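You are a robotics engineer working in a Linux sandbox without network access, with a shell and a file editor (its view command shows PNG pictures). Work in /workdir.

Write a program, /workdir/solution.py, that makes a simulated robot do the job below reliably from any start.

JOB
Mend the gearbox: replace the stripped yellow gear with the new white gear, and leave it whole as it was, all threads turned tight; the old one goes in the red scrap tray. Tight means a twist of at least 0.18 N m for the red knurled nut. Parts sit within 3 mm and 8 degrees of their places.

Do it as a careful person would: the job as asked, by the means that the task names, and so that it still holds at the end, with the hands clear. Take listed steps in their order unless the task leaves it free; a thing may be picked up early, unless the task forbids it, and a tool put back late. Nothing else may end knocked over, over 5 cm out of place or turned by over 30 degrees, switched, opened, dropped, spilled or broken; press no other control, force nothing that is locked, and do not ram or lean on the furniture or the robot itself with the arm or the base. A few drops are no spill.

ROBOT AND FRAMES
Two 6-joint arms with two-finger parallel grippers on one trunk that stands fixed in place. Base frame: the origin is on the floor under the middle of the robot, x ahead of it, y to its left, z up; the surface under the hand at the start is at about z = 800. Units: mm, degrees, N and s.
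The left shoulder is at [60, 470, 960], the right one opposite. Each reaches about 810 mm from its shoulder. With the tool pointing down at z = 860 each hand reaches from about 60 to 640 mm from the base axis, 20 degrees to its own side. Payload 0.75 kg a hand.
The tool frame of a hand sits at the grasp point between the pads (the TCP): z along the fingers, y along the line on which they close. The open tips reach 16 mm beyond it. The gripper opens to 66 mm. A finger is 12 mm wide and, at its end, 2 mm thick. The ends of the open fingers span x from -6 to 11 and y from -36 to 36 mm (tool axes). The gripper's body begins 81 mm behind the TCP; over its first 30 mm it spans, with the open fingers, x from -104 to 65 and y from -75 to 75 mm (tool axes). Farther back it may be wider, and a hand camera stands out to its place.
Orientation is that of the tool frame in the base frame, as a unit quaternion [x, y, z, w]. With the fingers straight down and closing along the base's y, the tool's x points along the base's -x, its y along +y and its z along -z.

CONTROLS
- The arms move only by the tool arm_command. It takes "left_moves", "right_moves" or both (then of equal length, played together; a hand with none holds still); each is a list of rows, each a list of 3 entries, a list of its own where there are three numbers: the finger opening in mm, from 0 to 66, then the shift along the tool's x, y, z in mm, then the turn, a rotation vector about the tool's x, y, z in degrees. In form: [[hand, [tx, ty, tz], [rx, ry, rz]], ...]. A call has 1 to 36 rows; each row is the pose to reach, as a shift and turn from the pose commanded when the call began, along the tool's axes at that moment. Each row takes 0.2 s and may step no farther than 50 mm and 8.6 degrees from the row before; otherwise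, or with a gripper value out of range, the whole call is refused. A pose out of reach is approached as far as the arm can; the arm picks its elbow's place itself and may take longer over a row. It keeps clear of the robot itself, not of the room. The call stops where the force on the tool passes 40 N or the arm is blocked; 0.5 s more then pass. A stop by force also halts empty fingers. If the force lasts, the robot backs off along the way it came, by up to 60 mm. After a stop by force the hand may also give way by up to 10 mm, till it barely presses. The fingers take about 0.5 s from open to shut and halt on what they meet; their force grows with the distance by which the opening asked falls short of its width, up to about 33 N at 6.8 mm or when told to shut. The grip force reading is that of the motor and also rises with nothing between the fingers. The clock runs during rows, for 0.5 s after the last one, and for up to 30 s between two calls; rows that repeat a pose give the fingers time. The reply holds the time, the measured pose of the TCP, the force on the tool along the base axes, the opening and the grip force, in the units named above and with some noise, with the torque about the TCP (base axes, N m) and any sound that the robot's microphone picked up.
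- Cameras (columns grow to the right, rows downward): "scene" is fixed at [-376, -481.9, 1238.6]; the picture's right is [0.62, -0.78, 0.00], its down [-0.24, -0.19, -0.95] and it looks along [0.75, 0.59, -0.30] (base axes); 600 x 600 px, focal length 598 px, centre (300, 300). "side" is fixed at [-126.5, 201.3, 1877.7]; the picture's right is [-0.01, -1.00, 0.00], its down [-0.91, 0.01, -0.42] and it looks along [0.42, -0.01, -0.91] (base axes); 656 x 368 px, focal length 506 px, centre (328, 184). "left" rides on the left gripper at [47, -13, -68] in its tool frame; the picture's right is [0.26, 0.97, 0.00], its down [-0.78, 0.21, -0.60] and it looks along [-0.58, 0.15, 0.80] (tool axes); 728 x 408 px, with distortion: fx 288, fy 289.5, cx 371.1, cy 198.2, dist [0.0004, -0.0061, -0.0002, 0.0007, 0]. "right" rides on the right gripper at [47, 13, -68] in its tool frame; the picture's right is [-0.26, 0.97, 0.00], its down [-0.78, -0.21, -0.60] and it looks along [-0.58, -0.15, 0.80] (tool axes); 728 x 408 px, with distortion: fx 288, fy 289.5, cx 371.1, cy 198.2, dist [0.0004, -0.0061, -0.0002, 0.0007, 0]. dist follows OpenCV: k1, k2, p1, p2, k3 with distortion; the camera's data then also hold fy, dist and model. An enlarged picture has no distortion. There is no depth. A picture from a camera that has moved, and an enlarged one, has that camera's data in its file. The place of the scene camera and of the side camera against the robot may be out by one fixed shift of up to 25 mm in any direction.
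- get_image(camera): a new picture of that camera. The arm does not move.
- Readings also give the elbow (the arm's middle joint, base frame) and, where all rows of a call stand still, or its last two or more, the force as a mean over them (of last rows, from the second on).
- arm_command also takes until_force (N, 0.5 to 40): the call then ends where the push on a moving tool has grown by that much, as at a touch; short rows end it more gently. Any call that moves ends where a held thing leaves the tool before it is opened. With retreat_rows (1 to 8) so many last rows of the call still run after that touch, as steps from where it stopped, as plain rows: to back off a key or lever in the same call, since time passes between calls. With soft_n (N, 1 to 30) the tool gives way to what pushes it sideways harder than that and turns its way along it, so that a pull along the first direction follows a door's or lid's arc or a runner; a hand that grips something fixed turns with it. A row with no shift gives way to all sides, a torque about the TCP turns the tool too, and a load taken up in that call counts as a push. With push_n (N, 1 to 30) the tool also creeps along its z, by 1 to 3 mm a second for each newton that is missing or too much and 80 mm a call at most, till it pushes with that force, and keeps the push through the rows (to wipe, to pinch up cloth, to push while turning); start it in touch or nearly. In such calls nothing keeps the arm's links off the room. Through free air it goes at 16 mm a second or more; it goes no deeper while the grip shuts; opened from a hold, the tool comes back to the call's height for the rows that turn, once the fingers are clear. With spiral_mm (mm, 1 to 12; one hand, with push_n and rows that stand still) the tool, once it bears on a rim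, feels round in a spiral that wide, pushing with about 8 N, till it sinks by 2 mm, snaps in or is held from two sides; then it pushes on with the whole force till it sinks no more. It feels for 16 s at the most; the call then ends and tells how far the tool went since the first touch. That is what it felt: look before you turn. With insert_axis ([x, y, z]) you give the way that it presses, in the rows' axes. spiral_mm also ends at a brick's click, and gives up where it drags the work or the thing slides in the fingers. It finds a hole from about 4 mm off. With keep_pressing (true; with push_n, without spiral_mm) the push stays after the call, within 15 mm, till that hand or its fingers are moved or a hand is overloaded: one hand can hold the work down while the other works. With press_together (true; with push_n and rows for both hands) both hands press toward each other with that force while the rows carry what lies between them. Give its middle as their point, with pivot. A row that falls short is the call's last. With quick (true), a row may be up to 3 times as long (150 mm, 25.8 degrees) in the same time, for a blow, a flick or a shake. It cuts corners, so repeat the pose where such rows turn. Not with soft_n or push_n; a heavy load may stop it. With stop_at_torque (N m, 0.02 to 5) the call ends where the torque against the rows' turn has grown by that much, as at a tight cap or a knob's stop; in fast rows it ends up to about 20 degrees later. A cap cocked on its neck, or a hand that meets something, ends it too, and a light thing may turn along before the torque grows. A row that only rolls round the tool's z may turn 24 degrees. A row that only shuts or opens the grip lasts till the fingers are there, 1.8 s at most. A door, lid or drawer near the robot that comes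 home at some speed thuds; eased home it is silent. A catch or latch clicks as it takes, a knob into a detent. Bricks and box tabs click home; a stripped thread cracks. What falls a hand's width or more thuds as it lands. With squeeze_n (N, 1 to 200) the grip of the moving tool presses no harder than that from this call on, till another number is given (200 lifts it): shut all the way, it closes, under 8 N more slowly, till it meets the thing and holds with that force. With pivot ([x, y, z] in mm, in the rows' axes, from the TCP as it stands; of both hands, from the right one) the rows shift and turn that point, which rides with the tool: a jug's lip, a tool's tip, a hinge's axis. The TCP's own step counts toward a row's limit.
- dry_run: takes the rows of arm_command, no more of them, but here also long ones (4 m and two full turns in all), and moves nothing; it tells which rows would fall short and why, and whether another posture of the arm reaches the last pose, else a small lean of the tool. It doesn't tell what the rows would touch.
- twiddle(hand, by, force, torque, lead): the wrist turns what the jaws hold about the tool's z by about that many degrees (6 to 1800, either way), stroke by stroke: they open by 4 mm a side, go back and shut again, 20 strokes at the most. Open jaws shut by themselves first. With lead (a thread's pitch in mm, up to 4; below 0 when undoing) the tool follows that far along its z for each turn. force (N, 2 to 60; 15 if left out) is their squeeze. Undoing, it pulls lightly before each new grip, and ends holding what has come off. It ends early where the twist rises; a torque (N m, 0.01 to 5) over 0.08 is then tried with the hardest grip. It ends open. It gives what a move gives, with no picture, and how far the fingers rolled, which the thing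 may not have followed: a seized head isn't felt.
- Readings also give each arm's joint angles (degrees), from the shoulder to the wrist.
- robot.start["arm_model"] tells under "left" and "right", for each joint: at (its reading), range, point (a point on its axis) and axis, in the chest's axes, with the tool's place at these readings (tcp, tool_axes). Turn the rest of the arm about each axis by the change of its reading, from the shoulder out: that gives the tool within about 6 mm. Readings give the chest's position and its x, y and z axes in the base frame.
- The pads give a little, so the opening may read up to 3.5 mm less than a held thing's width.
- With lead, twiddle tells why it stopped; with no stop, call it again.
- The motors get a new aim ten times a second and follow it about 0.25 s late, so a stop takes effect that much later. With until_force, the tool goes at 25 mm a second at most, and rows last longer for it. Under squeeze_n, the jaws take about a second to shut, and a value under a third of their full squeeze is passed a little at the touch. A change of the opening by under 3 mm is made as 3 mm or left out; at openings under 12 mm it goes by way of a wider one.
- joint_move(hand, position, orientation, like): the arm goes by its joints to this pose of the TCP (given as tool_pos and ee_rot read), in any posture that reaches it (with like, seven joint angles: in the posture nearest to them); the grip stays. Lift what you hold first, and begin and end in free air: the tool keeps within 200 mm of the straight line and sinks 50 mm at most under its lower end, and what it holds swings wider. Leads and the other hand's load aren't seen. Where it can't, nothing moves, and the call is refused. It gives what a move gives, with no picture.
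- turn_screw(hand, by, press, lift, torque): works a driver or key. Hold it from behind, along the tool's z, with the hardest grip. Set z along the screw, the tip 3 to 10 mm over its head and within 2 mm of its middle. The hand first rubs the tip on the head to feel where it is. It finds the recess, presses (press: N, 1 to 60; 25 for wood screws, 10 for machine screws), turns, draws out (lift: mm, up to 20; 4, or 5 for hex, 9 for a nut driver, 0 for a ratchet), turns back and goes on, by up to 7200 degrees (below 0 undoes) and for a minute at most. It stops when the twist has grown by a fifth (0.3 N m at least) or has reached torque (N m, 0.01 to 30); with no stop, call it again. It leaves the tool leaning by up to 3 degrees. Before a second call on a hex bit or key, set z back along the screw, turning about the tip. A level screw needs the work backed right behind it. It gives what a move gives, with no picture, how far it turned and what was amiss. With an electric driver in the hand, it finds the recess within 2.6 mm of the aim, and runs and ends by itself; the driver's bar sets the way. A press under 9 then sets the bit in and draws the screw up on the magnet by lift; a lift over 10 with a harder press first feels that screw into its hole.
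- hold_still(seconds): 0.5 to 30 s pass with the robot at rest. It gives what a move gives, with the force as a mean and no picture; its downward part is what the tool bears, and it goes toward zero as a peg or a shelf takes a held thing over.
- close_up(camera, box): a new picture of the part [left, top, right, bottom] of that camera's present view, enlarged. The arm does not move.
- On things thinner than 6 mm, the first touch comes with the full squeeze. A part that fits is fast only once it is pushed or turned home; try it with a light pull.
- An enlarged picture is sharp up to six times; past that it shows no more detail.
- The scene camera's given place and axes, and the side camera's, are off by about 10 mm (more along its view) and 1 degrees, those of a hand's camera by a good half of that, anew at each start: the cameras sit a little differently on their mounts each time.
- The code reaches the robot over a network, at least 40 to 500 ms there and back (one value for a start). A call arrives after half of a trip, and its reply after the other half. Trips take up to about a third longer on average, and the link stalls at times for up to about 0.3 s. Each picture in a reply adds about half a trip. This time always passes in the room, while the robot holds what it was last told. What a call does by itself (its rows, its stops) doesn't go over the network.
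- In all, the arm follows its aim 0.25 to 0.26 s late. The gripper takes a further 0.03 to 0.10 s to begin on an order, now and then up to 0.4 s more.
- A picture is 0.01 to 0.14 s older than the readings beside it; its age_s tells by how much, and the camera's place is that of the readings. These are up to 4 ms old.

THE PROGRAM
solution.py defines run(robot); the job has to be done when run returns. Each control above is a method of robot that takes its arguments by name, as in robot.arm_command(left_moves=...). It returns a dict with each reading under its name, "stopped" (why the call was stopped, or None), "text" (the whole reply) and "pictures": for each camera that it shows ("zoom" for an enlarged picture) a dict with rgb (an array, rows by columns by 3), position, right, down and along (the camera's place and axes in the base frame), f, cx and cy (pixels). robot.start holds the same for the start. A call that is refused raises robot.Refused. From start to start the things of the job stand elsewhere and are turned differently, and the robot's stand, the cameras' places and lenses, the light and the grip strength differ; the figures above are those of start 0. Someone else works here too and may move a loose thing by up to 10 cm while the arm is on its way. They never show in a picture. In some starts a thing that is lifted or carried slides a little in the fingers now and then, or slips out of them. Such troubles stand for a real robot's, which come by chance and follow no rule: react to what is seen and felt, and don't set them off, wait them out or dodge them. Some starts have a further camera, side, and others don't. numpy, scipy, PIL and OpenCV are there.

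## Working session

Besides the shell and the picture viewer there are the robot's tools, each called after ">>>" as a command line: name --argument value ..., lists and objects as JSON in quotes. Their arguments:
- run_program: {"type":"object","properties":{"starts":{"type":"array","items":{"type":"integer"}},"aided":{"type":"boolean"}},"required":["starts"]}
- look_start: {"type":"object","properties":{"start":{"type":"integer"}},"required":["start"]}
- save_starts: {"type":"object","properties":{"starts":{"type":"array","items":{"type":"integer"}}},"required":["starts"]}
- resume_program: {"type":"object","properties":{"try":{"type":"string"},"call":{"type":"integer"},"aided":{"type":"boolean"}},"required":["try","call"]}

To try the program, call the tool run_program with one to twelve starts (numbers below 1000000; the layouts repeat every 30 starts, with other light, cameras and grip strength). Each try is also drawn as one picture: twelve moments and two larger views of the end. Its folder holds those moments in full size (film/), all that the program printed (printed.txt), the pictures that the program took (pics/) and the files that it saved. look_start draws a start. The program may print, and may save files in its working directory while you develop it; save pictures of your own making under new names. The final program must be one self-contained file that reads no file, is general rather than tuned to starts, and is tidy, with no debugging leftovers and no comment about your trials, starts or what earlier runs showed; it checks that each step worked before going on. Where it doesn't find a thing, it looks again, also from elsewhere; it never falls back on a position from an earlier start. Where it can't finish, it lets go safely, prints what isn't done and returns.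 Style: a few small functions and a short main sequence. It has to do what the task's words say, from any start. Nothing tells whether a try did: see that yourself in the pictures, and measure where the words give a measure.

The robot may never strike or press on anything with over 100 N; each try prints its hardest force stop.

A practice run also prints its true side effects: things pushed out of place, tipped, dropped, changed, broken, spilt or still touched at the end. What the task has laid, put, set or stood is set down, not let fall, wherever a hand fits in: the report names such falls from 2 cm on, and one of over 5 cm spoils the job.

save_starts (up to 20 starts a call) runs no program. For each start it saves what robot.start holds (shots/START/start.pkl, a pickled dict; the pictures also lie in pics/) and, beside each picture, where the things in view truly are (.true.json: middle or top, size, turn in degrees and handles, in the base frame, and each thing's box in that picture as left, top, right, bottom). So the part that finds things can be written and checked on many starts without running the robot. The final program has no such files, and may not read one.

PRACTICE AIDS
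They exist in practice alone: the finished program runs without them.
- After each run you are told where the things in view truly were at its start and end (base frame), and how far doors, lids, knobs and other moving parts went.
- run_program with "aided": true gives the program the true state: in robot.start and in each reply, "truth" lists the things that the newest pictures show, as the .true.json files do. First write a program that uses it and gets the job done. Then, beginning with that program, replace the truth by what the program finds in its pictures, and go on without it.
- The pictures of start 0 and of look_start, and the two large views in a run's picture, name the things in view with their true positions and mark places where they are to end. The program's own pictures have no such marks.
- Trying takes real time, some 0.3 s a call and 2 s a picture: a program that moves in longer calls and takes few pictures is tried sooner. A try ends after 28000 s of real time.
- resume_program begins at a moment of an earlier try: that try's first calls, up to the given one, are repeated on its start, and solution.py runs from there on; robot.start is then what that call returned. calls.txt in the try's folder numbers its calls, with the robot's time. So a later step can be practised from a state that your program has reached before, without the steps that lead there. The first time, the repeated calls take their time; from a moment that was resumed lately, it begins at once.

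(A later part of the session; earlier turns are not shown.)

```bash
cd /workdir && cat src/a_geo.py src/b_parts.py src/c_see.py
```

```text
"""Mend the gearbox: take it apart, scrap the yellow gear, fit the white one and build it up again.

Things are found by colour and then measured by fitting their edges in the hand cameras' pictures.
Units are mm and degrees; poses are 4 x 4 matrices in the base frame.
"""
from collections import namedtuple

import cv2
import numpy as np
from numpy.linalg import inv, norm
from scipy.spatial import ConvexHull
from scipy.spatial.transform import Rotation


class Missing(Exception):
    """Things are not as they were thought to be; if one is named, it has to be looked for round a place."""

    def __init__(self, name=None, place=None):
        self.name, self.place = name, place


class Stuck(Exception):
    """The job cannot go on."""


# ---------------------------------------------------------------- poses

def pose(shift=(0, 0, 0), turn=(0, 0, 0)):
    m = np.eye(4)
    m[:3, :3], m[:3, 3] = Rotation.from_rotvec(turn, degrees=True).as_matrix(), shift
    return m


def flat(x, y, z, yaw=0.0):
    return pose((x, y, z), (0, 0, yaw))


def up(height):
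    return pose((0, 0, height))


def spin(yaw):
    return pose(turn=(0, 0, yaw))


def from_axes(axes, shift):
    return pose(shift, Rotation.from_matrix(np.transpose(axes)).as_rotvec(degrees=True))


def camera_pose(picture):
    return from_axes([picture[k] for k in ('right', 'down', 'along')], picture['position'])


def turn_of(m):
    return Rotation.from_matrix(m[:3, :3]).as_rotvec(degrees=True)


def yaw_of(m):
    return np.degrees(np.arctan2(m[1, 0], m[0, 0]))


def tilt_of(m):
    return np.degrees(np.arccos(np.clip(m[2, 2], -1, 1)))


def gap_between(a, b):
    """Shift and turn that take pose a to pose b."""
    return np.r_[b[:3, 3] - a[:3, 3], turn_of(b @ inv(a))]


def wrap(angle, period=360.0):
    return (angle + period / 2) % period - period / 2


def apply(m, points):
    return np.asarray(points, float) @ m[:3, :3].T + m[:3, 3]


def unit(v):
    return v / (norm(v, axis=-1, keepdims=True) + 1e-9)


def circle(radius, z, x=0.0, y=0.0, n=24):
    a = np.arange(n) * 2 * np.pi / n
    return np.c_[x + radius * np.cos(a), y + radius * np.sin(a), np.full(n, z)]


def lattice(xs, ys, zs):
    return np.stack(np.meshgrid(xs, ys, zs, indexing='ij'), -1).reshape(-1, 3).astype(float)


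def span(half, step):
    return np.arange(-(half // step), half // step + 1) * step


# ---------------------------------------------------------------- shapes

class Shape:
    """Edge samples to look for, and convex solids that hide what lies behind them."""

    def __init__(self, *solids):
        self.edges = np.zeros((0, 9))       # point, tangent, outward radius of a rounded edge
        self.solids, self.planes = [], []
        for points in solids:
            self.solid(points)

    def line(self, a, b, bulge=(0, 0, 0), step=2.0):
        a, b = np.array(a, float), np.array(b, float)
        n = max(1, round(norm(b - a) / step))
        points = a + (np.arange(n)[:, None] + 0.5) / n * (b - a)
        self.edges = np.r_[self.edges, np.c_[points, np.tile(np.r_[unit(b - a), bulge], (n, 1))]]

    def loop(self, points, step=2.0):
        for a, b in zip(points, np.roll(points, -1, 0)):
            self.line(a, b, step=step)

    def solid(self, points):
        self.solids.append(points)
        self.planes.append(np.unique(ConvexHull(points).equations.round(5), axis=0))

    def drum(self, radius, z0, z1, x=0.0):
        self.solid(np.r_[circle(radius, z0, x, n=16), circle(radius, z1, x, n=16)])

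    def rod(self, radius, z0, z1, x=0.0):
        for side in (1, -1):
            self.line((x, 0, z0), (x, 0, z1), (0, 0, side * radius), 1.5)
        self.drum(radius, z0, z1, x)

    def add(self, other, place):
        points, tangents, bulge = np.split(other.edges, 3, 1)
        turn = place[:3, :3].T
        self.edges = np.r_[self.edges, np.c_[apply(place, points), tangents @ turn, bulge @ turn]]
        for points in other.solids:
            self.solid(apply(place, points))
        return self

    def outline(self, eye):
        """The edge points and tangents that show from the eye; a rounded edge does only as a silhouette."""
        points, tangents, bulge = np.split(self.edges, 3, 1)
        side = np.cross(tangents, unit(points - eye))
        radius = norm(bulge, axis=1)
        facing = np.sum((unit(side) + tangents) * unit(bulge), 1)
        shows = (norm(side, axis=1) > 0.25) & ((radius == 0) | (np.abs(facing) > 0.72))
        points = points + unit(side) * (np.sign(facing) * radius)[:, None]
        for planes in self.planes:
            start = points @ planes[:, :3].T + planes[:, 3] + 0.35
            rate = (eye - points) @ planes[:, :3].T
            t = -start / np.where(np.abs(rate) < 1e-9, 1e-9, rate)
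            shows &= np.where(rate < 0, t, 0).max(1).clip(0) >= np.where(rate >= 0, t, 1).min(1).clip(None, 1)
        return points[shows], tangents[shows]

    def clearance(self, points):
        return min((points @ planes[:, :3].T + planes[:, 3]).max(1).min() for planes in self.planes)


# ---------------------------------------------------------------- what the things look like

def finger_edges(opening):
    s = Shape()
    for k in (1, -1):
        for a, b, step in (((8, -0.1, 15.55), (-1.26, -0.1, 15.55), 0.8), ((-1.26, -0.1, 15.55), (-17.42, 4.32, -30), 1.6),
                           ((8.7, 2.13, 15), (14.84, 14.96, -15), 1.6)):
            s.line(*(np.array([a, b]) + [0, opening / 2, 0]) * [1, k, 1], step=step)
    return s


def finger_solids(opening):
    finger = np.r_[lattice((-1.3, 8.7), (0, 2), 15.5), lattice((-12, 15), (3, 15), -15),
                   lattice((-20, 20), (5, 26), -38), lattice((-26, 27), (6, 32), -62)]
    return [(finger + [0, opening / 2, 0]) * [1, k, 1] for k in (1, -1)]


def hand_shape(opening):
    return Shape(*finger_solids(opening), lattice((-35, 35), (-76, 76), (-200, -76)),
                 lattice((-104, 0), (-30, 30), (-200, -81)), lattice((25, 65), (-28, 28), (-200, -55)))


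def housing_shape():
    s = Shape(np.r_[lattice((-82, 82), (-37, 37), 33), lattice((-85, 85), (-37, 37), (2, 30)),
                    lattice((-82, 82), (-40, 40), (2, 30))])
    for k in (1, -1):
        s.line((-80, 37 * k, 30), (80, 37 * k, 30), (0, 2.12 * k, 2.12))
        s.line((82 * k, -35, 30), (82 * k, 35, 30), (2.12 * k, 0, 2.12))
        s.rod(6, 35, 71, 68 * k)
        s.loop(circle(5.9, 71.3, 68 * k), 3)
        for j in (1, -1):
            s.loop(circle(3, 33.6, 77 * k, 32 * j, 16))
            s.line((82 * k, 37 * j, 8), (82 * k, 37 * j, 28), (2.12 * k, 2.12 * j, 0))
    for x, z0, z1 in ((-68, 72, 80.5), (-30, 54, 79.5), (0, 45, 90), (30, 54, 80.5), (68, 72, 80.5)):
        s.rod(3, z0, z1 - 1.2, x)
        s.loop(circle(2.1, z1, x, n=12))
        s.loop(circle(3, z1 - 1, x, n=16))
    for x, z in ((0, 44), (30, 53)):
        s.rod(5, 35, z - 1, x)
        s.loop(circle(5, z, x))
    return s


def box_shape(x, y, z):
    s = Shape(lattice((-x, x), (-y, y), (0, z)))
    for level in (0, z):
        s.loop([(x, y, level), (-x, y, level), (-x, -y, level), (x, -y, level)])
    return s


def bar_shape():
    s = box_shape(79, 11.1, 9)
    for x in (-68, -30, 0, 30, 68):
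        s.loop(circle(3.7, 9, x, n=16))
    return s


def cogs(n, root, tip, root_width, tip_width, z):
    r = np.array([root, tip, tip, root])
    a = np.arange(n)[:, None] * 2 * np.pi / n + np.array([-root_width, -tip_width, tip_width, root_width]) / r / 2
    return np.stack([r * np.cos(a), r * np.sin(a), np.full(a.shape, z)], -1).reshape(-1, 3)


def nut_shape():
    s = Shape()
    for z in (4, 16):
        s.loop(cogs(24, 13, 13.5, 2.63, 0.9, z))
    s.loop(circle(3.3, 16))
    s.drum(13.3, 4, 16)
    return s


def gear_shape(top):
    s = Shape()
    for z in (0, 8):
        s.loop(cogs(36, 21.25, 23.75, 2.7, 1.17, z), 1.5)
    s.loop(top, 1.5)
    s.loop(circle(3.3, 18))
    s.drum(23.3, 0, 7.9)
    s.drum(7.3, 8, 17.9)
    return s


DOWN = pose(turn=(0, 180, 0))


def grips(height, leans=(0,), yaws=(0,), shifts=(0,), pad=3.0):
    """Tool poses in a part's frame that put the pads on its sides."""
    return [spin(yaw) @ pose((x, 0, height - 12), (0, lean, 0)) @ DOWN @ pose((-pad, 0, -12))
            for x in shifts for lean in leans for yaw in yaws]


# size: half length, half width and the height at which the outline is widest; pitch: the angle between teeth;
# width: what the grip reads on it; grips: the usual ones, then those for tight places;
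# seat and tips: its place on the housing and the heights of what goes through it
Kind = namedtuple('Kind', 'shape colour size pitch width grips seat tips', defaults=[None] * 5)
PINION_GEAR, HUB_GEAR = gear_shape(cogs(12, 6.22, 8.72, 2.35, 1.24, 18)), gear_shape(circle(6.95, 18))
GEAR_SIZE, GEAR_GRIPS = (23, 23, 7), [grips(16.5, span(20, 5), (0, 15))]
BAR_GRIPS = [grips(17, span(10, 5), (0, 180)), grips(17, span(20, 10), (0, 180), (-49, 0, 49))]
NUT_GRIPS = [grips(21.5, leans, (0, 15), pad=0) for leans in (span(10, 5), (-20, 20))]
KINDS = {
    'board': Kind(None, 'wood', (300, 100, 0)),
    'housing': Kind(housing_shape(), 'slate', (85, 40, 24)),
    'tray': Kind(box_shape(50, 55, 22), 'red', (50, 55, 17)),
    'black': Kind(PINION_GEAR, None, GEAR_SIZE, 30, seat=flat(-30, 0, 35)),
    'yellow': Kind(PINION_GEAR, 'yellow', GEAR_SIZE, 30, 43.5, GEAR_GRIPS, flat(0, 0, 44, 15), (90,)),
    'white': Kind(PINION_GEAR, 'grey', GEAR_SIZE, 30, 43.5, GEAR_GRIPS, flat(0, 0, 44, 15), (90,)),
    'blue': Kind(HUB_GEAR, 'blue', GEAR_SIZE, 10, 43.5, GEAR_GRIPS, flat(30, 0, 53, 15), (80.5,)),
    'bar': Kind(bar_shape(), 'grey', (79, 11, 7), None, 21.4, BAR_GRIPS, flat(0, 0, 72), (90, 80.5)),
    'nut': Kind(nut_shape(), 'red', (13.5, 13.5, 11), 15, 25.5, NUT_GRIPS, flat(0, 0, 81), (90,)),
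}
BOARD_Z, BOARD_THICKNESS, TRAY_FLOOR = 809.0, 9.0, 4.0
NUT_RISE, NUT_LEAD = 6.0, 1.0       # how far over its seat the nut leaves its thread; how far it rises in a turn


# ---------------------------------------------------------------- pictures

WOOD = np.array([0.13, -0.32])      # log(red / green) and log(blue / green); the other tints are relative to it
TINTS = {'wood': (0, 0), 'mat': (-1.0, 0.05), 'grey': (-0.135, 0.25), 'slate': (-0.41, 0.36), 'blue': (-0.56, 0.74),
         'yellow': (0.03, -0.36), 'red': (0.6, 0.08)}
CELL = 2.0
CELLS = np.stack(np.meshgrid(np.arange(130, 670, CELL), np.arange(-700, 700, CELL), indexing='ij'), -1)


class View:
    """One picture with its lens and the camera's pose."""

    def __init__(self, picture, at, wood=WOOD):
        self.at, self.back, self.wood = at, inv(at), wood
        self.focal = np.array([picture['f'], picture.get('fy', picture['f'])])
        self.centre = np.array([picture['cx'], picture['cy']]) - 0.5
        self.dist = np.array(picture.get('dist', np.zeros(5)), float)
        self.rgb = cv2.GaussianBlur(picture['rgb'].astype(np.float32), (0, 0), 0.8)
        self.smooth = np.sqrt(self.rgb + 8)
        self.tint = np.log((self.rgb[..., ::2] + 6) / (self.rgb[..., 1:2] + 6))
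        self.size = np.array(self.rgb.shape[1::-1])
        self.clear = np.pad(np.ones(self.size[::-1] - 6, np.uint8), 3)

    def project(self, points):
        points = apply(self.back, points)
        xy = points[..., :2] / np.maximum(points[..., 2:], 1)
        x, y = np.moveaxis(xy.clip(-2, 2), -1, 0)
        k1, k2, p1, p2, k3 = self.dist
        r = x * x + y * y
        gain = r * (k1 + r * (k2 + r * k3))
        bend = np.stack([x * gain + 2 * p1 * x * y + p2 * (r + 2 * x * x),
                         y * gain + 2 * p2 * x * y + p1 * (r + 2 * y * y)], -1)
        return (xy + bend) * self.focal + self.centre

    def index(self, pixels):
        u, v = np.moveaxis((pixels + 0.5).clip(0, self.size - 1).astype(int), -1, 0)
        return v, u

    def block(self, place, solids):
        """Leave out the part of the picture that some solids cover."""
        for points in solids:
            hull = cv2.convexHull(self.project(apply(place, points)).astype(np.int32))
            cv2.fillConvexPoly(self.clear, hull, 0)
            cv2.polylines(self.clear, [hull], True, 0, 9)
        return self

    def balance(self):
        """The tint of the plywood: the commonest one of its sort on the near part of the bench."""
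        at = self.index(self.project(lattice(np.arange(270, 430, 4), span(250, 4), BOARD_Z)))
        tints, wood = self.tint[at][(self.clear[at] > 0) & (self.rgb[at].max(1) > 90)], WOOD
        for width in (0.1, 0.07, 0.05, 0.05, 0.05, 0.05):
            wood = np.average(tints, 0, np.exp(-0.5 * (norm(tints - wood, axis=1) / width) ** 2) + 1e-12)
        return wood

    def colours(self, points):
        """For each colour, which of the points show it."""
        at = self.index(self.project(points))
        nearest = np.argmin([norm(self.tint[at] - self.wood - tint, axis=-1) for tint in TINTS.values()], 0)
        seen = (self.clear[at] > 0) & (self.rgb[at].max(-1) > 40)
        return {name: seen & (nearest == k) for k, name in enumerate(TINTS)}

    def edges(self, shape, place):
        """The edge points of a shape that show here, their pixels, and the directions across the edge."""
        points, tangents = shape.outline((inv(place) @ self.at)[:3, 3])
        pixels = self.project(apply(place, points))
        along = unit(self.project(apply(place, points + 0.2 * tangents)) - pixels)
        shows = self.clear[self.index(pixels)] > 0
        return points[shows], pixels[shows], along[shows, ::-1] * [1, -1]

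    def match(self, pixels, normals, reach):
        """For each sample, the offset along its normal to the likeliest edge, and that edge's strength."""
        steps = span(np.ceil(reach) + 2, 0.5)
        spots = pixels[:, None] + steps[:, None] * normals[:, None]
        along = normals[:, None, ::-1] * [1, -1]
        before, on, after = (cv2.remap(self.smooth, (spots + k * along).astype(np.float32), None, cv2.INTER_LINEAR,
                                       borderMode=cv2.BORDER_REPLICATE) for k in (-1, 0, 1))
        profile = (before + on + after) / 3
        across = norm(profile[:, 2:] - profile[:, :-2], axis=2)
        aslant = norm(after - before, axis=2)[:, 1:-1] / 2
        peak = (across[:, 1:-1] >= across[:, 2:]) & (across[:, 1:-1] > across[:, :-2])
        strength = (across - aslant).clip(0)[:, 1:-1] * peak * self.clear[self.index(spots[:, 2:-2])]
        best = np.argmax(np.sqrt(strength) * np.exp(-1.5 * (steps[2:-2] / reach) ** 2), 1)
        rows = np.arange(len(best))
        a, b, c = (across[rows, best + k] for k in range(3))
        return steps[best + 2] + 0.25 * (c - a) / np.maximum(2 * b - a - c, 1e-6) * peak[rows, best], strength[rows, best]

    def edge_maps(self, slack):
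        """For eight directions: whether an edge across that direction lies within `slack` pixels."""
        blur = cv2.GaussianBlur(self.smooth, (0, 0), 0.8)
        gx, gy = (cv2.Sobel(blur, cv2.CV_32F, *d) / 8 for d in ((1, 0), (0, 1)))
        xx, yy, xy = ((a * b).sum(2) for a, b in ((gx, gx), (gy, gy), (gx, gy)))
        size, angle = (xx + yy) / (xx + yy + 0.25 ** 2), np.arctan2(2 * xy, xx - yy)
        disc = cv2.getStructuringElement(cv2.MORPH_ELLIPSE, (2 * slack + 1,) * 2)
        maps = [cv2.dilate(size * np.cos(angle - np.float32(k * np.pi / 4)).clip(0) ** 4, disc) for k in range(8)]
        return np.where(self.clear, [cv2.blur(m, (slack + 1, slack + 1)) for m in maps], 0.3)


def search(view, shape, places, shifts, slack=2, keep=6):
    """The few best of all `places` moved by all `shifts`, by the edges under their outline."""
    maps, found = view.edge_maps(slack), []
    for place in places:
        points, _, normals = view.edges(shape, place)
        if len(points) < 20:
            continue
        some = np.linspace(0, len(points) - 1, min(len(points), 200)).astype(int)
        way = np.round(np.arctan2(normals[some, 1], normals[some, 0]) * 8 / np.pi).astype(int) % 8
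        pixels = view.project(apply(place, points[some]) + shifts[:, None])
        weight = 1 / np.sqrt(np.bincount(way)[way] + 5)
        score = maps[(way, *view.index(pixels))] @ weight / weight.sum()
        for _ in range(3):
            best = np.argmax(score)
            found.append((score[best], pose(shifts[best]) @ place))
            score[norm(pixels - pixels[best], axis=2).mean(1) < 2 * slack] = -1
    return [place for _, place in sorted(found, key=lambda f: -f[0])[:keep]]


def fit(views, shape, place, spread):
    """Move a shape till its edges lie on the pictures' edges; returns the share of them found, and its place.

    `spread` tells how far it may shift along its axes and turn about them.
    """
    start, prior = place, np.diag(1.0 / np.square(spread))
    for reach in (6, 4, 3, 2, 1.5):
        rows = []
        for view in views:
            points, pixels, normals = view.edges(shape, place)
            if len(points) < 20:
                return 0.0, place
            gap, strength = view.match(pixels, normals, reach)
            moved = [view.project(apply(place @ pose(d[:3], d[3:]), points)) for d in np.eye(6) * 0.01]
            rows.append(np.c_[np.sum((moved - pixels) * normals, 2).T / 0.01, gap, strength / (strength + 0.15)])
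        rows = np.concatenate(rows)
        slopes, gaps, weights = rows[:, :6], rows[:, 6], rows[:, 7]
        pull, step = prior @ gap_between(np.eye(4), inv(place) @ start), np.zeros(6)
        for scale in np.geomspace(reach, reach / 3, 6):
            w = weights / (1 + ((gaps - slopes @ step) / scale) ** 2) ** 2 * min(1, 150 / len(rows)) / (2 * scale) ** 2
            step = np.linalg.solve(slopes.T * w @ slopes + prior, slopes.T * w @ gaps + pull)
        place = place @ pose(step[:3], step[3:])
    return np.mean((np.abs(gaps - slopes @ step) < 1.0) & (weights > 0.3)), place


def find(views, shape, places, shifts, spread, slack=2):
    """The share of edges found and the place of the best fit near any of `places` moved by any of `shifts`."""
    fits = [fit(views, shape, place, spread) for place in search(views[0], shape, places, shifts, slack)]
    return max(fits, key=lambda f: f[0], default=(0.0, places[0]))


def ground_plan(views, z):
    """For each colour, the cells at height z that show it in any view."""
    seen = [view.colours(np.dstack([CELLS, np.full(CELLS.shape[:2], z)])) for view in views]
    return {name: np.any([s[name] for s in seen], 0) for name in TINTS}


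def beyond(kind, points):
    """How far points (in a thing's frame) lie outside its footprint."""
    x, y, _ = kind.size
    return norm(points[..., :2], axis=-1) - x if kind.pitch else (np.abs(points[..., :2]) - [x, y]).max(-1)


def colour_spots(views, kind, z, near=None, radius=0.0):
    """Places at height z where a thing's colour fills its footprint and ends there, best first."""
    plan = ground_plan(views, z + kind.size[2])
    own = plan[kind.colour].astype(np.float32)
    ground = (plan['wood'] | plan['mat']) * (1 - own)
    steps = span(np.hypot(*kind.size[:2]) + 16, CELL)
    yaws = [0] if kind.pitch else np.arange(0, 180, 200 / max(kind.size[0], 40))
    best, turn = np.zeros(own.shape), np.zeros(own.shape)
    for yaw in yaws:
        out = beyond(kind, apply(spin(-yaw), lattice(steps, steps, 0))).reshape(len(steps), -1)
        inner, ring = out < 0, (out > 4) & (out < 14)
        score = (cv2.filter2D(own - 0.5 * ground, -1, inner / inner.sum())
                 + cv2.filter2D(0.3 * ground - own, -1, ring / ring.sum()))
        best, turn = np.maximum(best, score), np.where(score > best, yaw, turn)
    if near is not None:
        best[norm(CELLS - near[:2, 3], axis=2) > radius] = 0
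    spots = []
    while best.max() > 0.3 and len(spots) < 3:
        at = np.unravel_index(np.argmax(best), best.shape)
        spots.append((best[at], flat(*CELLS[at], z, turn[at])))
        best[norm(CELLS - CELLS[at], axis=2) < 1.5 * kind.size[0]] = 0
    return spots
```

```bash
cd /workdir && cat src/d_arm.py src/z_debug.py; cat mk.sh; cat dev/pic.py; cat dev/replay.py
```

```text
# ---------------------------------------------------------------- arms

JOINTS = [0, 1, 3, 4, 5, 6]
PLAY = np.array([0.25, 0.65, 0.37, 0.08, 0.17, 0.18])      # how far a joint's aim must lead it before it moves
WRIST, STRETCH = 200.0, 602.0       # from the tool back to the wrist; the most from shoulder to wrist
TRAVEL_Z, SWEEP = 938.0, 112.0      # the height at which the tool clears all parts; the radius of the turning hand
PITCHES = (10, 28, -6)
Shot = namedtuple('Shot', 'picture read width')


class Chain:
    """An arm's kinematics."""

    def __init__(self, model, chest):
        self.home = np.array(model['at'])[JOINTS]
        self.axes = unit(np.array(model['axis'])[JOINTS])
        self.points = np.array(model['point'])[JOINTS] + chest
        self.tool = from_axes(model['tool_axes'], np.add(model['tcp'], chest))
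        self.signs = np.r_[np.ones(5), np.sign(self.axes[5] @ self.tool[:3, 2])]     # the roll counts about the tool's z
        self.home, self.axes = self.home * self.signs, self.axes * self.signs[:, None]

    def forward(self, q):
        """The tool's pose and how it changes with each joint."""
        m, axes, points = np.eye(4), [], []
        for axis, point, angle in zip(self.axes, self.points, q - self.home):
            axes.append(m[:3, :3] @ axis)
            points.append(apply(m, point))
            m = m @ pose(point, axis * angle) @ pose(-point)
        m = m @ self.tool
        return m, np.c_[np.radians(np.cross(axes, m[:3, 3] - np.array(points))), axes].T

    def inverse(self, goal, q):
        q = np.array(q, float)
        for _ in range(40):
            m, slope = self.forward(q)
            step = np.linalg.solve(slope.T @ slope + 1e-3 * np.eye(6), slope.T @ gap_between(m, goal))
            q += step / max(1, np.abs(step).max() / 15)
            q[2] = max(q[2], 12)
            if np.abs(step).max() < 1e-3:
                break
        return q


class Arm:
    """One arm. Its joints have play and droop, and its hand leans and lies off from what the motors read."""

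    def __init__(self, robot, side):
        self.robot, self.side, self.sign, self.opening = robot, side, 1 if side == 'left' else -1, 66.0
        self.chain = Chain(robot.start['arm_model'][side], robot.start['chest position'])
        self.shoulder = self.chain.points[1]
        self.lean, self.shift, self.droop, self.trust = np.zeros(3), np.zeros(3), np.zeros(6), 0.0
        self.eye, self.wood, self.levelled = None, WOOD, False
        self.load = self.gripped = self.held = None     # the part in the fingers; its first and present pose in them
        self.note(robot.start)
        self.aim, self.mount = self.q.copy(), inv(self.read) @ camera_pose(robot.start['pictures'][side])

    def note(self, reply):
        turn = Rotation.from_quat(reply[self.side + '_ee_rot']).as_rotvec(degrees=True)
        self.read = pose(reply[self.side + '_tool_pos'], turn)
        self.width, self.twist = reply[self.side + '_grip_width'], -self.read[:3, 2] @ reply[self.side + '_moment']
        q = np.array(reply[self.side + '_joint angles'])[JOINTS] * self.chain.signs
        m, slope = self.chain.forward(q)
        w = 1 / np.repeat([0.1, 0.05], 3) ** 2
        self.q = q + np.linalg.solve(slope.T * w @ slope + np.eye(6) / 0.04 ** 2, slope.T * w @ gap_between(m, self.read))

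    def heading(self, m):
        """The direction from the shoulder to the wrist when the tool is at m."""
        x, y, _ = apply(m, (0, 0, -WRIST)) - self.shoulder
        return np.degrees(np.arctan2(y, x))

    def corrected(self, m, sign=1):
        lean = apply(spin(self.heading(m)), sign * self.lean)
        return pose(m[:3, 3] + sign * self.shift, lean) @ pose(turn=turn_of(m))

    @property
    def tool(self):
        return self.corrected(self.read)

    def level(self, housing):
        """Correct the hand's lean and height by a sight of the housing, which stands level on the board."""
        seen = inv(self.tool) @ housing
        self.lean += apply(spin(-self.heading(self.read)), np.degrees(np.cross(housing[:3, 2], (0, 0, 1))))
        self.shift[2] += BOARD_Z - (self.tool @ seen)[2, 3]
        self.levelled = True
        return self.tool @ seen

    def slack(self, m):
        """How much reach is left with the tool at m."""
        return STRETCH - norm(apply(self.corrected(m, -1), (0, 0, -WRIST)) - self.shoulder)

    def within_reach(self, m):
        while self.slack(m) < 2:
            m = pose(apply(spin(self.heading(m)), (-3, 0, 0))) @ m
        return m

    def command(self, rows, aim, **options):
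        """Play rows that leave the joints aiming at `aim`; tells whether they ran to their end."""
        reply = self.robot.arm_command(**{self.side + '_moves': rows}, **options)
        self.note(reply)
        self.aim = aim
        if reply['stopped'] or np.abs(aim - self.q).max() > 6:
            self.aim, self.trust = self.q.copy(), 0.0
        if self.load and self.width < KINDS[self.load].width - 6:
            lost, self.load = self.load, None
            raise Missing(lost, self.tool @ self.held)
        return not reply['stopped']

    def send(self, aims):
        for k in range(0, len(aims), 36):
            start = inv(self.chain.forward(self.aim)[0])
            rows = [start @ self.chain.forward(q)[0] for q in aims[k:k + 36]]
            if not self.command([[self.opening, m[:3, 3].tolist(), turn_of(m).tolist()] for m in rows], aims[k:k + 36][-1]):
                return False
        return True

    def path_to(self, goal, step):
        """Joint angles along the straight way to a pose, and each step's share of it; long steps ease off at the end."""
        goal, start = self.corrected(goal, -1), self.chain.forward(self.q)[0]
        roll = np.clip(wrap(self.chain.inverse(goal, self.q)[5]), -172, 172) - self.q[5]
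        way = gap_between(start, goal @ spin(-roll))
        n = int(max(1, norm(way[:3]) / step, (norm(way[3:]) + abs(roll)) / 6) + 1)
        path, shares = [self.q], np.r_[np.arange(n), [n - 0.45, n - 0.12] if step > 9 else [], n] / n
        for k in shares[1:]:
            m = pose(start[:3, 3] + k * way[:3], k * way[3:]) @ pose(turn=turn_of(start)) @ spin(k * roll)
            path.append(self.chain.inverse(m, path[-1]))
        return np.array(path), np.diff(shares)

    def move(self, goal, step=25.0, free=True):
        """Go straight to a pose, each joint's aim leading it by its play. Moves in free air measure the droop."""
        path, shares = self.path_to(goal, step)
        lead = PLAY * np.clip(np.diff(path, axis=0) / shares[:, None] / 0.06, -1, 1)
        aims = [path[0] + lead[0], *(path[1:] + lead), *[path[-1] + lead[-1]] * 2, path[-1]]
        done = self.send([q + self.droop for q in aims])
        if done and free:
            self.trust = min(self.trust * np.exp(-np.abs(path[-1] - path[0])[:3].max() / 15) + 1, 3)
            self.droop += (np.abs(self.q - path[0]) > 0.05) * (path[-1] - self.q).clip(-2, 2) / (self.trust + 0.25)
        return done

    def settle(self, goal, within, tries=4):
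        for _ in range(tries):
            if norm(gap_between(self.tool, goal) * [1, 1, 0.7, 0.5, 0.5, 0.5]) > within:
                self.move(goal, 8)

    def travel(self, goal):
        """Up over the things on the bench, across, and down."""
        z = max(TRAVEL_Z, self.tool[2, 3], goal[2, 3])
        ways = [self.tool, goal] if norm(gap_between(self.tool, goal) * [1, 1, 0, 1, 1, 1]) > 15 else []
        for m in [up(z - m[2, 3]) @ m for m in ways] + [goal]:
            m = self.within_reach(m)
            if norm(gap_between(self.tool, m)) > 8 and not any(self.move(m) for _ in range(3)):
                raise Stuck(f'the {self.side} arm is blocked')

    def overview(self, pitch, y=170):
        """A high pose on the arm's own side whose picture's rows run along the bench."""
        return pose((250, self.sign * y, 1070), (0, -pitch, 0)) @ spin(-self.sign * 15) @ DOWN

    def facing(self, place, distance, yaw=0):
        """A pose from which the camera sees a place past the fingers and their load, from as steeply as it can."""
        outward, eye = spin(self.heading(place @ DOWN)), (0.33, -0.65 * self.sign, -1) if self.load else (0.22, 0, -1)
        for swing in range(0, 60, 5):
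            m = (pose(place[:3, 3]) @ outward @ pose(turn=(0, -swing, 0)) @ inv(outward) @ spin(yaw) @ DOWN
                 @ pose(distance * np.array(eye)) @ spin(self.sign * 15) @ pose(-self.eye[:3, 3]))
            if self.slack(m) > 15:
                break
        return m

    def rest(self):
        self.travel(flat(220, self.sign * 380, 1110) @ DOWN)

    def grip(self, opening):
        self.opening = opening
        self.command([[opening, [0, 0, 0], [0, 0, 0]]] * 2, self.aim)

    def hold(self, name, place):
        """Note that the fingers have shut on a part at a place, which centres it between them."""
        held = inv(self.tool) @ place
        self.load, self.held = name, pose((0, -held[1, 3], 0)) @ held
        self.gripped = self.held

    def release(self):
        name, self.load = self.load, None
        self.grip(KINDS[name].width + 19)
        return self.tool @ self.held

    def roll(self, angle, step=23.0, **options):
        n = int(abs(angle) / step) + 1
        rows = [[self.opening, [0, 0, 0], [0, 0, angle * k / n]] for k in range(1, n + 1)]
        return self.command(rows + rows[-1:] * 3, self.aim + [0, 0, 0, 0, 0, angle], **options)

    def twists(self, count):
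        """Roll on in small steps; yields the twist that each one took."""
        for _ in range(count):
            self.roll(4)
            yield self.twist

    def shot(self, viewpoint=None, box=None):
        """A picture, or an enlarged part of it; the camera's pose in it is the newest reading of the tool's."""
        if viewpoint is not None:
            self.travel(viewpoint)
        if box:
            picture = self.robot.close_up(camera=self.side, box=box)['pictures']['zoom']
        else:
            picture = self.robot.get_image(camera=self.side)['pictures'][self.side]
        self.read = camera_pose(picture) @ inv(self.mount)
        return Shot(picture, self.read, self.width)

    def calibrate(self, shots):
        """Find where the camera truly sits, from the fingers in its pictures, and how it shows the plywood."""
        views = [View(shot.picture, self.mount) for shot in shots]
        shifts = lattice(span(16, 1.4), span(16, 1.4), span(28, 2)) @ self.mount[:3, :3].T
        share, fingers = find(views, finger_edges(self.width), [np.eye(4)], shifts, (8, 8, 8, 1, 1, 1), 3)
        if share < 0.7:
            raise Stuck(f'the {self.side} camera does not show its fingers')
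        self.eye = inv(fingers) @ self.mount
        self.wood = self.view(shots[0]).balance()

    def view(self, shot):
        tool = self.corrected(shot.read)
        view = View(shot.picture, tool @ self.eye, self.wood).block(tool, finger_solids(shot.width))
        view.shot = shot
        return view

    def close_up(self, view, shape, place):
        pixels = view.project(apply(place, shape.edges[:, :3]))
        box = np.r_[(pixels.min(0) - 22).clip(0, view.size - 40), (pixels.max(0) + 22).clip(40, view.size)]
        return self.view(self.shot(box=box.astype(int).tolist()))

    def look(self, viewpoint=None):
        """A picture, with the fingers and what they hold left out; it also shows how that lies in them now."""
        view = self.view(self.shot(viewpoint))
        if self.load:
            kind = KINDS[self.load]
            for half, leans in ((4, [0]), (14, span(18, 6))):
                shifts = lattice(span(half, 1), span(1, 1), span(half, 1)) @ self.tool[:3, :3].T
                guesses = [self.tool @ pose((0, 0, 12), (0, lean, 0)) @ up(-12) @ self.held for lean in leans]
                share, place = measure(self, view, kind, guesses, shifts, 4)
                if share > 0.6:
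                    self.held = inv(self.tool) @ place
                    break
            view.block(self.tool @ self.held, kind.shape.solids)
        return view


def measure(arm, view, kind, guesses, shifts, tilt):
    """Fit a part near some guesses; a round part gets an enlarged picture too, and the nearest yaw that suits its teeth."""
    guess = guesses[len(guesses) // 2]
    view, roll, slack = (arm.close_up(view, kind.shape, guess), tilt, 4) if kind.pitch else (view, 0.2, 2)
    places = [m @ spin(yaw) for m in guesses for yaw in (np.arange(0, kind.pitch, 2.5) if kind.pitch else span(4, 2))]
    share, place = find([view], kind.shape, places, shifts, (6, 6, 6, roll, tilt, 5), slack)
    yaw = yaw_of(inv(guess) @ place)
    return share, place @ spin(wrap(yaw, kind.pitch or 360) - yaw)


# ---------------------------------------------------------------- DEBUG (dev builds only)
import pickle, time, traceback
np.set_printoptions(suppress=True, precision=1, linewidth=220)
TRUE_NAMES = {'housing':'gearbox housing','tray':'red scrap tray','white':'white gear','blue':'blue gear','black':'black gear','yellow':'stripped yellow gear','bar':'bridge bar','nut':'red knurled nut'}
DBG = {'calls': [], 'truth': {}, 'depth': 0, 'bench': None, 'hook': None}
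def P(m): return '(%.1f %.1f %.1f y%.1f t%.1f)' % (*m[:3, 3], yaw_of(m), min(tilt_of(m), 180 - tilt_of(m)))
import builtins
def log(*a, short=False):
    line = ' '.join(str(x) for x in ('%3d' % len(DBG['calls']), ' ' * DBG['depth'], *a))
    if DBG['hook']: return DBG.get('quiet') or builtins.print(line)
    open('log.txt', 'a').write(line + '\n')
    if short: builtins.print(line[:110])
def print(*a): log(*a, short=not str(a[0]).startswith('done'))
def true_of(name):
    t = DBG['truth'].get(TRUE_NAMES.get(name))
    return '' if not t else 'T(%d %d %d y%d t%d @%d)' % (*t['centre'][:2], t['foot_top_z'][0], t['yaw'], t['tilt'], t['call'])
class Recorder:
    def __init__(self, robot):
        self.robot, self.start, self.Refused = robot, robot.start, robot.Refused
    def __getattr__(self, name):
        def call(**kw):
            r = getattr(self.robot, name)(**kw)
            DBG['calls'].append((name, kw, {**r, 'pictures': {c: {k: v for k, v in p.items() if k != 'rgb'} for c, p in (r.get('pictures') or {}).items()}}))
            DBG['last'] = r
            for t in r.get('truth') or []: DBG['truth'][t['name']] = {**t, 'call': len(DBG['calls'])}
            if r.get('stopped'): log('STOPPED', str(r['stopped'])[:150], short='torque grew' not in str(r['stopped']))
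            return r
        return call
def traced(owner, name, before=None, after=None):
    f = owner[name] if isinstance(owner, dict) else getattr(owner, name)
    def g(*a, **k):
        if before: log(name, before(*a, **k)); DBG['depth'] += 1
        try: r = f(*a, **k)
        except Missing as e:
            if before: log('MISSING', e.name, [(x.name, x.lineno) for x in traceback.extract_tb(e.__traceback__) if x.name != 'g'][-2:], short=True)
            raise
        finally: DBG['depth'] -= bool(before)
        if after: log(name, '->', after(r, *a, **k))
        return r
    owner.__setitem__(name, g) if isinstance(owner, dict) else setattr(owner, name, g)
G = globals()
def name_of(shape): return next((n for n, k in KINDS.items() if k.shape is shape and n not in ('black', 'yellow')), 'box')
def _found(r, views, shape, places, *a, **k):
    if DBG['hook']: DBG['hook'](views, shape, r)
    return '%s %.2f %s d%s' % (name_of(shape), r[0], P(r[1]), gap_between(places[len(places) // 2], r[1])[:3])
def force(arm):
    r = next(c[2] for c in DBG['calls'][::-1] if c[0] == 'arm_command')
    return 'F%s M%.2f w%.1f' % (np.array(r[arm.side + '_wrist_force']), arm.twist, arm.width)
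traced(G, 'find', after=_found)
_spots = colour_spots
def colour_spots(views, kind, z, near=None, radius=0):
    r = _spots(views, kind, z, near, radius)
    if radius != 600: log('spots', kind.colour, *['%.2f%s' % (s, np.int32([*m[:2, 3], yaw_of(m)])) for s, m in r])
    return r
traced(G, 'candidates', after=lambda r, b, name, v: name + ' ' + ' '.join('%.2f%s' % (s, np.int32([*m[:2, 3], yaw_of(m)])) for s, m in r[:5]))
traced(G, 'hunt', lambda b, name, *a: name, lambda r, b, name, *a: P(b.place(name)) + true_of(name))
traced(G, 'survey', after=lambda r, b: 'board %s ends %s' % (P(b.board), b.ends) + ''.join(' %s %s%s' % (n, P(m), true_of(n)) for n, m in b.loose.items()))
traced(G, 'take', lambda b, arm, name, tool: '%s %s tool %s %s' % (name, arm.side, P(tool), true_of(name)), lambda r, b, arm, name, tool: force(arm))
traced(G, 'reach_round', after=lambda r, b, arm, name, tool: 'part %s tool %s %s' % (P(b.place(name)), P(arm.tool), true_of(name)))
traced(G, 'set_down', lambda b, arm, goal: '%s %s %s' % (arm.load, goal.what, P(goal.place)))
traced(G, 'slip_on', lambda b, arm, goal: arm.load)
traced(G, 'check_mounted', after=lambda r, b, arm, name, tool: '%s %.1f %s %s' % (name, r, true_of(name), true_of('housing')))
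traced(G, 'feel_past', lambda arm, seat, tip: DBG.update(seat=seat) or 'off %s' % gap_between(seat, arm.tool @ arm.held), lambda r, *a: DBG.update(seat=None) or r)
traced(Arm, 'level', after=lambda r, arm, h: '%s lean %s rise %.1f' % (arm.side, arm.lean, arm.shift[2]))
traced(G, 'grip_nut', after=lambda r, b, arm, roll: 'nut %s off %s %s' % (P(b.place('nut')), gap_between(b.place('nut') @ NUT_GRIP, arm.tool)[:3], true_of('nut')))
traced(G, 'lift_nut', lambda b, arm: true_of('nut'), lambda r, b, arm: '%s %s %s' % (r, true_of('nut'), true_of('housing')))
traced(G, 'align', after=lambda r, b, arm: '%s yaw %.1f housing %s %s' % (arm.side, arm.lean[2], P(b.place('housing')), true_of('housing')))
traced(G, 'look_at', after=lambda r, b, arm, name, spot: '%s %s %s %s' % (name, r, P(b.loose.get(name, spot)), true_of(name)))
traced(G, 'tighten', lambda b: '', lambda r, b: r)
traced(G, 'unscrew', lambda b: '', lambda r, b: r)
traced(Arm, 'release', after=lambda r, arm: P(r))
_move, _roll, _look = Arm.move, Arm.roll, Arm.look
def move(arm, goal, step=25.0, free=True):
    q0 = arm.q.copy(); p = arm.path_to(goal, step)[0]; r = _move(arm, goal, step, free); e = gap_between(arm.tool, goal)
    DBG.setdefault('moves', []).append((arm.side, q0, p[-2], p[-1], arm.q.copy(), arm.droop.copy(), len(p), free, e))
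    if DBG.get('seat') is not None: log('touch', gap_between(DBG['seat'], arm.tool @ arm.held), force(arm))
    elif not free or norm(e[:3]) > 10: log('move err', -e, force(arm), 'slack %.0f' % arm.slack(goal))
    return r
def roll(arm, angle, step=23.0, **o):
    r = _roll(arm, angle, step, **o)
    if angle == 4: log('twist %.2f j5 %.1f w%.1f' % (arm.twist, arm.q[5], arm.width))
    if arm.opening == 0 and abs(angle) > 5: log('roll %.0f j5 %.1f' % (angle, arm.q[5]), P(arm.tool), force(arm))
    return r
def look(arm, *a):
    h = arm.held; r = _look(arm, *a)
    if arm.load: log('held', arm.load, P(arm.held), 'change', gap_between(h, arm.held))
    return r
Arm.move, Arm.roll, Arm.look = move, roll, look
_run = run
def run(robot):
    t0 = time.time()
    try: _run(Recorder(robot))
    finally:
        print('calls', len(DBG['calls']), 'pictures', sum(c[0] != 'arm_command' for c in DBG['calls']), 'real %.0f s' % (time.time() - t0), 'cpu %.0f' % time.process_time())
        if not DBG['hook']: pickle.dump(({k: v for k, v in robot.start.items() if k != 'pictures'}, DBG['calls'], DBG.get('moves')), open('record.pkl', 'wb'))
cd /workdir
if [ "$1" = final ]; then cat src/[a-y]_*.py > solution.py; else cat src/*.py > solution.py; fi
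if [ "$1" = drop ]; then cat dev/zz_drop.py >> solution.py; fi
python3 -m py_compile solution.py && wc -l solution.py
# pic.py RUN START calls... : show recorded pictures of those calls
from replay import *
d,s0,calls,moves=open_run(*sys.argv[1:3]); ims=[]
for k in map(int,sys.argv[3:]):
    for p in calls[k-1][2]['pictures'].values():
        im=cv2.imread(p['file']); cv2.putText(im,str(k),(5,400),0,.6,(0,255,255),2); ims.append(im)
mont(ims,2)
"""replay.py RUN START [calls to draw...] : re-run the current src on a recorded run"""
from new import *
import new
def open_run(run,start):
    d=glob.glob(f'/workdir/runs/{int(run):03d}_start{start}')[0]
    st,calls,moves=pickle.load(open(d+'/record.pkl','rb'))
    fs=[f for f in sorted(glob.glob(d+'/pics/*.png'),key=lambda f:int(os.path.basename(f).split('_')[0])) if '/000_' not in f]
    ps=[p for c in calls for p in c[2]['pictures'].values()]; assert len(fs)==len(ps),(len(fs),len(ps))
    for f,p in zip(fs,ps): p['file']=f
    st['pictures']={c:json.load(open(d+'/pics/000_%s.json'%c)) for c in ('left','right')}
    return d,st,calls,moves
class Fake:
    class Refused(Exception): pass
    def __init__(s,run,start,upto=9999):
        s.d,s.start,s.calls,_=open_run(run,start); s.k=0; s.upto=upto
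    def __getattr__(s,name):
        def call(**kw):
            if s.k>=min(len(s.calls),s.upto) or s.calls[s.k][0]!=name: raise EOFError('diverged at %d'%s.k)
            r=s.calls[s.k][2]; s.k+=1
            for c,p in r['pictures'].items():
                p['rgb']=cv2.imread(p['file'])[...,::-1].copy()
            return r
        return call
def overlay(view,shape,place,s=1):
    im=(view.shot.picture['rgb'] if hasattr(view,'shot') else np.uint8(view.rgb))[...,::-1].copy(); im[view.clear==0]=im[view.clear==0]*.6+40
    im=cv2.resize(im,None,fx=s,fy=s,interpolation=cv2.INTER_CUBIC)
    p,px,n=view.edges(shape,place)
    if len(p):
        g,st=view.match(px,n,1.5)
        for u,gg,ss in zip(px,g,st): cv2.circle(im,tuple(np.round(((u+.5)*s-.5)*8).astype(int).tolist()),7,(0,255,0) if abs(gg)<1 and ss>.065 else (255,0,255),-1,cv2.LINE_AA,3)
    return im
def replay(run,start,hook=None,upto=9999,quiet=False,src='/workdir/src'):
    G=dict()
    for f in sorted(glob.glob(src+'/*.py')): exec(compile(open(f).read(),f,'exec'),G)
    fake=Fake(run,start,upto); G['DBG']['hook']=lambda *a:hook and hook(fake.k,G,*a)
    G['DBG']['quiet']=quiet
    try: G['run'](fake)
    except EOFError as e: print(e)
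    return G
if __name__=='__main__':
    want=[int(a) for a in sys.argv[3:]]; ims=[]
    def hook(k,G,views,shape,r):
        if k in want:
            for v in views:
                im=overlay(v,shape,r[1]); cv2.putText(im,'%d %.2f'%(k,r[0]),(5,400),0,.6,(0,255,255),2); ims.append(im)
    replay(sys.argv[1],sys.argv[2],hook,max(want) if want else 9999,quiet=bool(want))
    if ims: mont(ims,2)
```

```bash
cd /workdir/dev && export OMP_NUM_THREADS=1 && python3 pic.py 33 260 157 165 167 175 | tail -1
```

```text
(no output)
```

View /workdir/view/a.png

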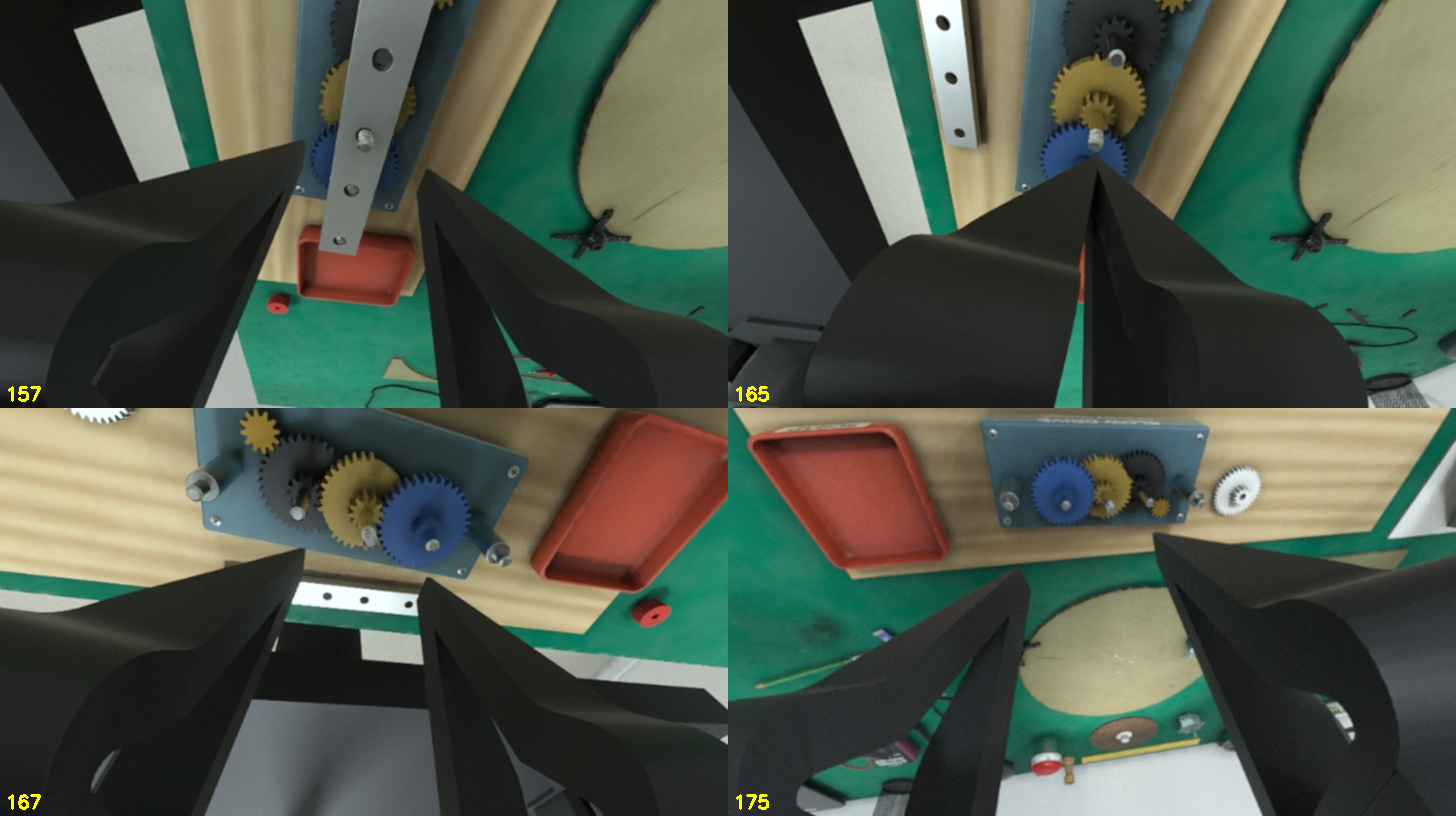

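```bash
cd /workdir && awk '$1>=145 && $1<=185' runs/033_start253/log.txt | cut -c1-200 | grep -v touch | head -50; cat dev/zz_drop.py
```

```text
145   spots blue 1.20[356 326   0]
146   find -> blue 0.91 (356.2 326.0 806.6 y150.0 t0.8) d[ 0.2  0.  -2.8]
146  done: put the blue gear aside
148  move err [ 3.8 -0.5 -9.7  1.2 -0.2  0.2] F[  5.8 -10.5   3.9] M-0.04 w62.4 slack 26
150  spots red 1.19[368 -72  92]
150  look_at -> tray True (368.0 -72.0 809.0 y-88.0 t0.0) 
150  take yellow left tool (373.0 154.9 869.8 y100.1 t10.0) 
153   find -> box 0.75 (374.1 155.2 807.0 y-79.9 t0.0) d[ 1.3 -0.6 -2. ]
153   level -> left lean [ 2.5 -1.7  0.4] rise -1.1
154   find -> white 0.65 (374.0 155.8 853.5 y-65.1 t0.3) d[-0.1  0.6  0.5]
154   check_mounted -> yellow 0.5  
157   reach_round -> part (374.0 155.2 853.0 y-64.9 t0.0) tool (374.5 154.3 870.6 y100.5 t10.0) 
159   move err [-0.6  2.1 -2.4  0.6  0.3 -0.1] F[ 1.3  0.4 -0.8] M-0.05 w43.5 slack 149
160  take -> F[0.4 0.1 0.4] M-0.01 w43.5
160  set_down yellow tray (368.0 -72.0 813.0 y-88.0 t0.0)
160   MISSING None [('set_down', 1066), ('holding_pose', 1050)]
160  set_down yellow ground (392.0 27.0 809.0 y90.0 t0.0)
165   find -> white 0.77 (376.5 25.9 922.5 y90.1 t1.0) d[0.  0.7 0.9]
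165   held yellow (4.1 0.2 16.3 y164.6 t10.5) change [-0.8  0.2 -0.8 -0.7  0.4 -0.1]
168   move err [-0.2 -0.2  7.4 -0.1 -0.2  0. ] F[-2.2  1.3  4.9] M-0.09 w43.5 slack 19
169   release -> (391.4 27.4 812.7 y90.0 t0.1)
171   spots yellow 1.25[392  28   0]
172   find -> white 0.77 (391.5 26.9 811.1 y89.8 t0.2) d[-0.5 -1.1  1.8]
175  move err [-5.2  8.  -6.4 -0.9  0.2 -0.1] F[ 0.9  1.7 -0.7] M-0.11 w66.0 slack 4
177  spots red 1.07[366 -76   0]
177  look_at -> tray True (366.0 -76.0 809.0 y0.0 t0.0) 
177  take yellow right tool (391.5 28.9 827.8 y-90.2 t5.0) 
180   spots yellow 1.26[392  26   0]
181   find -> white 0.80 (390.8 27.0 810.4 y90.4 t1.5) d[-1.2  1.  -0.7]
183   spots yellow 1.20[394  26   0]
184   find -> white 0.76 (392.8 27.4 810.4 y90.2 t1.5) d[-1.2  1.4  0.1]


# ---------------------------------------------------------------- DEV: let parts fall on purpose
_command, _hold = Arm.command, Arm.hold
DROP = {'rng': None, 'rows': None, 'n': 0}
def hold(arm, name, place):
    _hold(arm, name, place)
    if DROP['rng'] is None: DROP['rng'] = np.random.default_rng(int(abs(sum(arm.robot.start['left_tool_pos']) * 977 + sum(arm.robot.start['right_tool_pos']) * 131)))
    rng = DROP['rng']
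    DROP['rows'] = int(rng.uniform(10, 50)) if rng.random() < 0.4 and DROP['n'] < 3 else None
def command(arm, rows, aim, **o):
    if arm.load and DROP['rows'] is not None and not DBG['hook']:
        if DROP['rows'] < len(rows) - 3:
            j, DROP['rows'] = max(DROP['rows'], 0), None; DROP['n'] += 1
            rows = rows[:j] + [[KINDS[arm.load].width + 12, *r[1:]] for r in rows[j:j + 3]]
            _command(arm, rows + rows[-1:], arm.q.copy()); arm.aim = arm.q.copy()
            log('DROP', arm.load, P(arm.tool @ arm.held), short=True)
            rows, aim = [[0, [0, 0, 0], [0, 0, 0]]] * 3, arm.aim
        else: DROP['rows'] -= len(rows)
    return _command(arm, rows, aim, **o)
Arm.command, Arm.hold = command, hold
```

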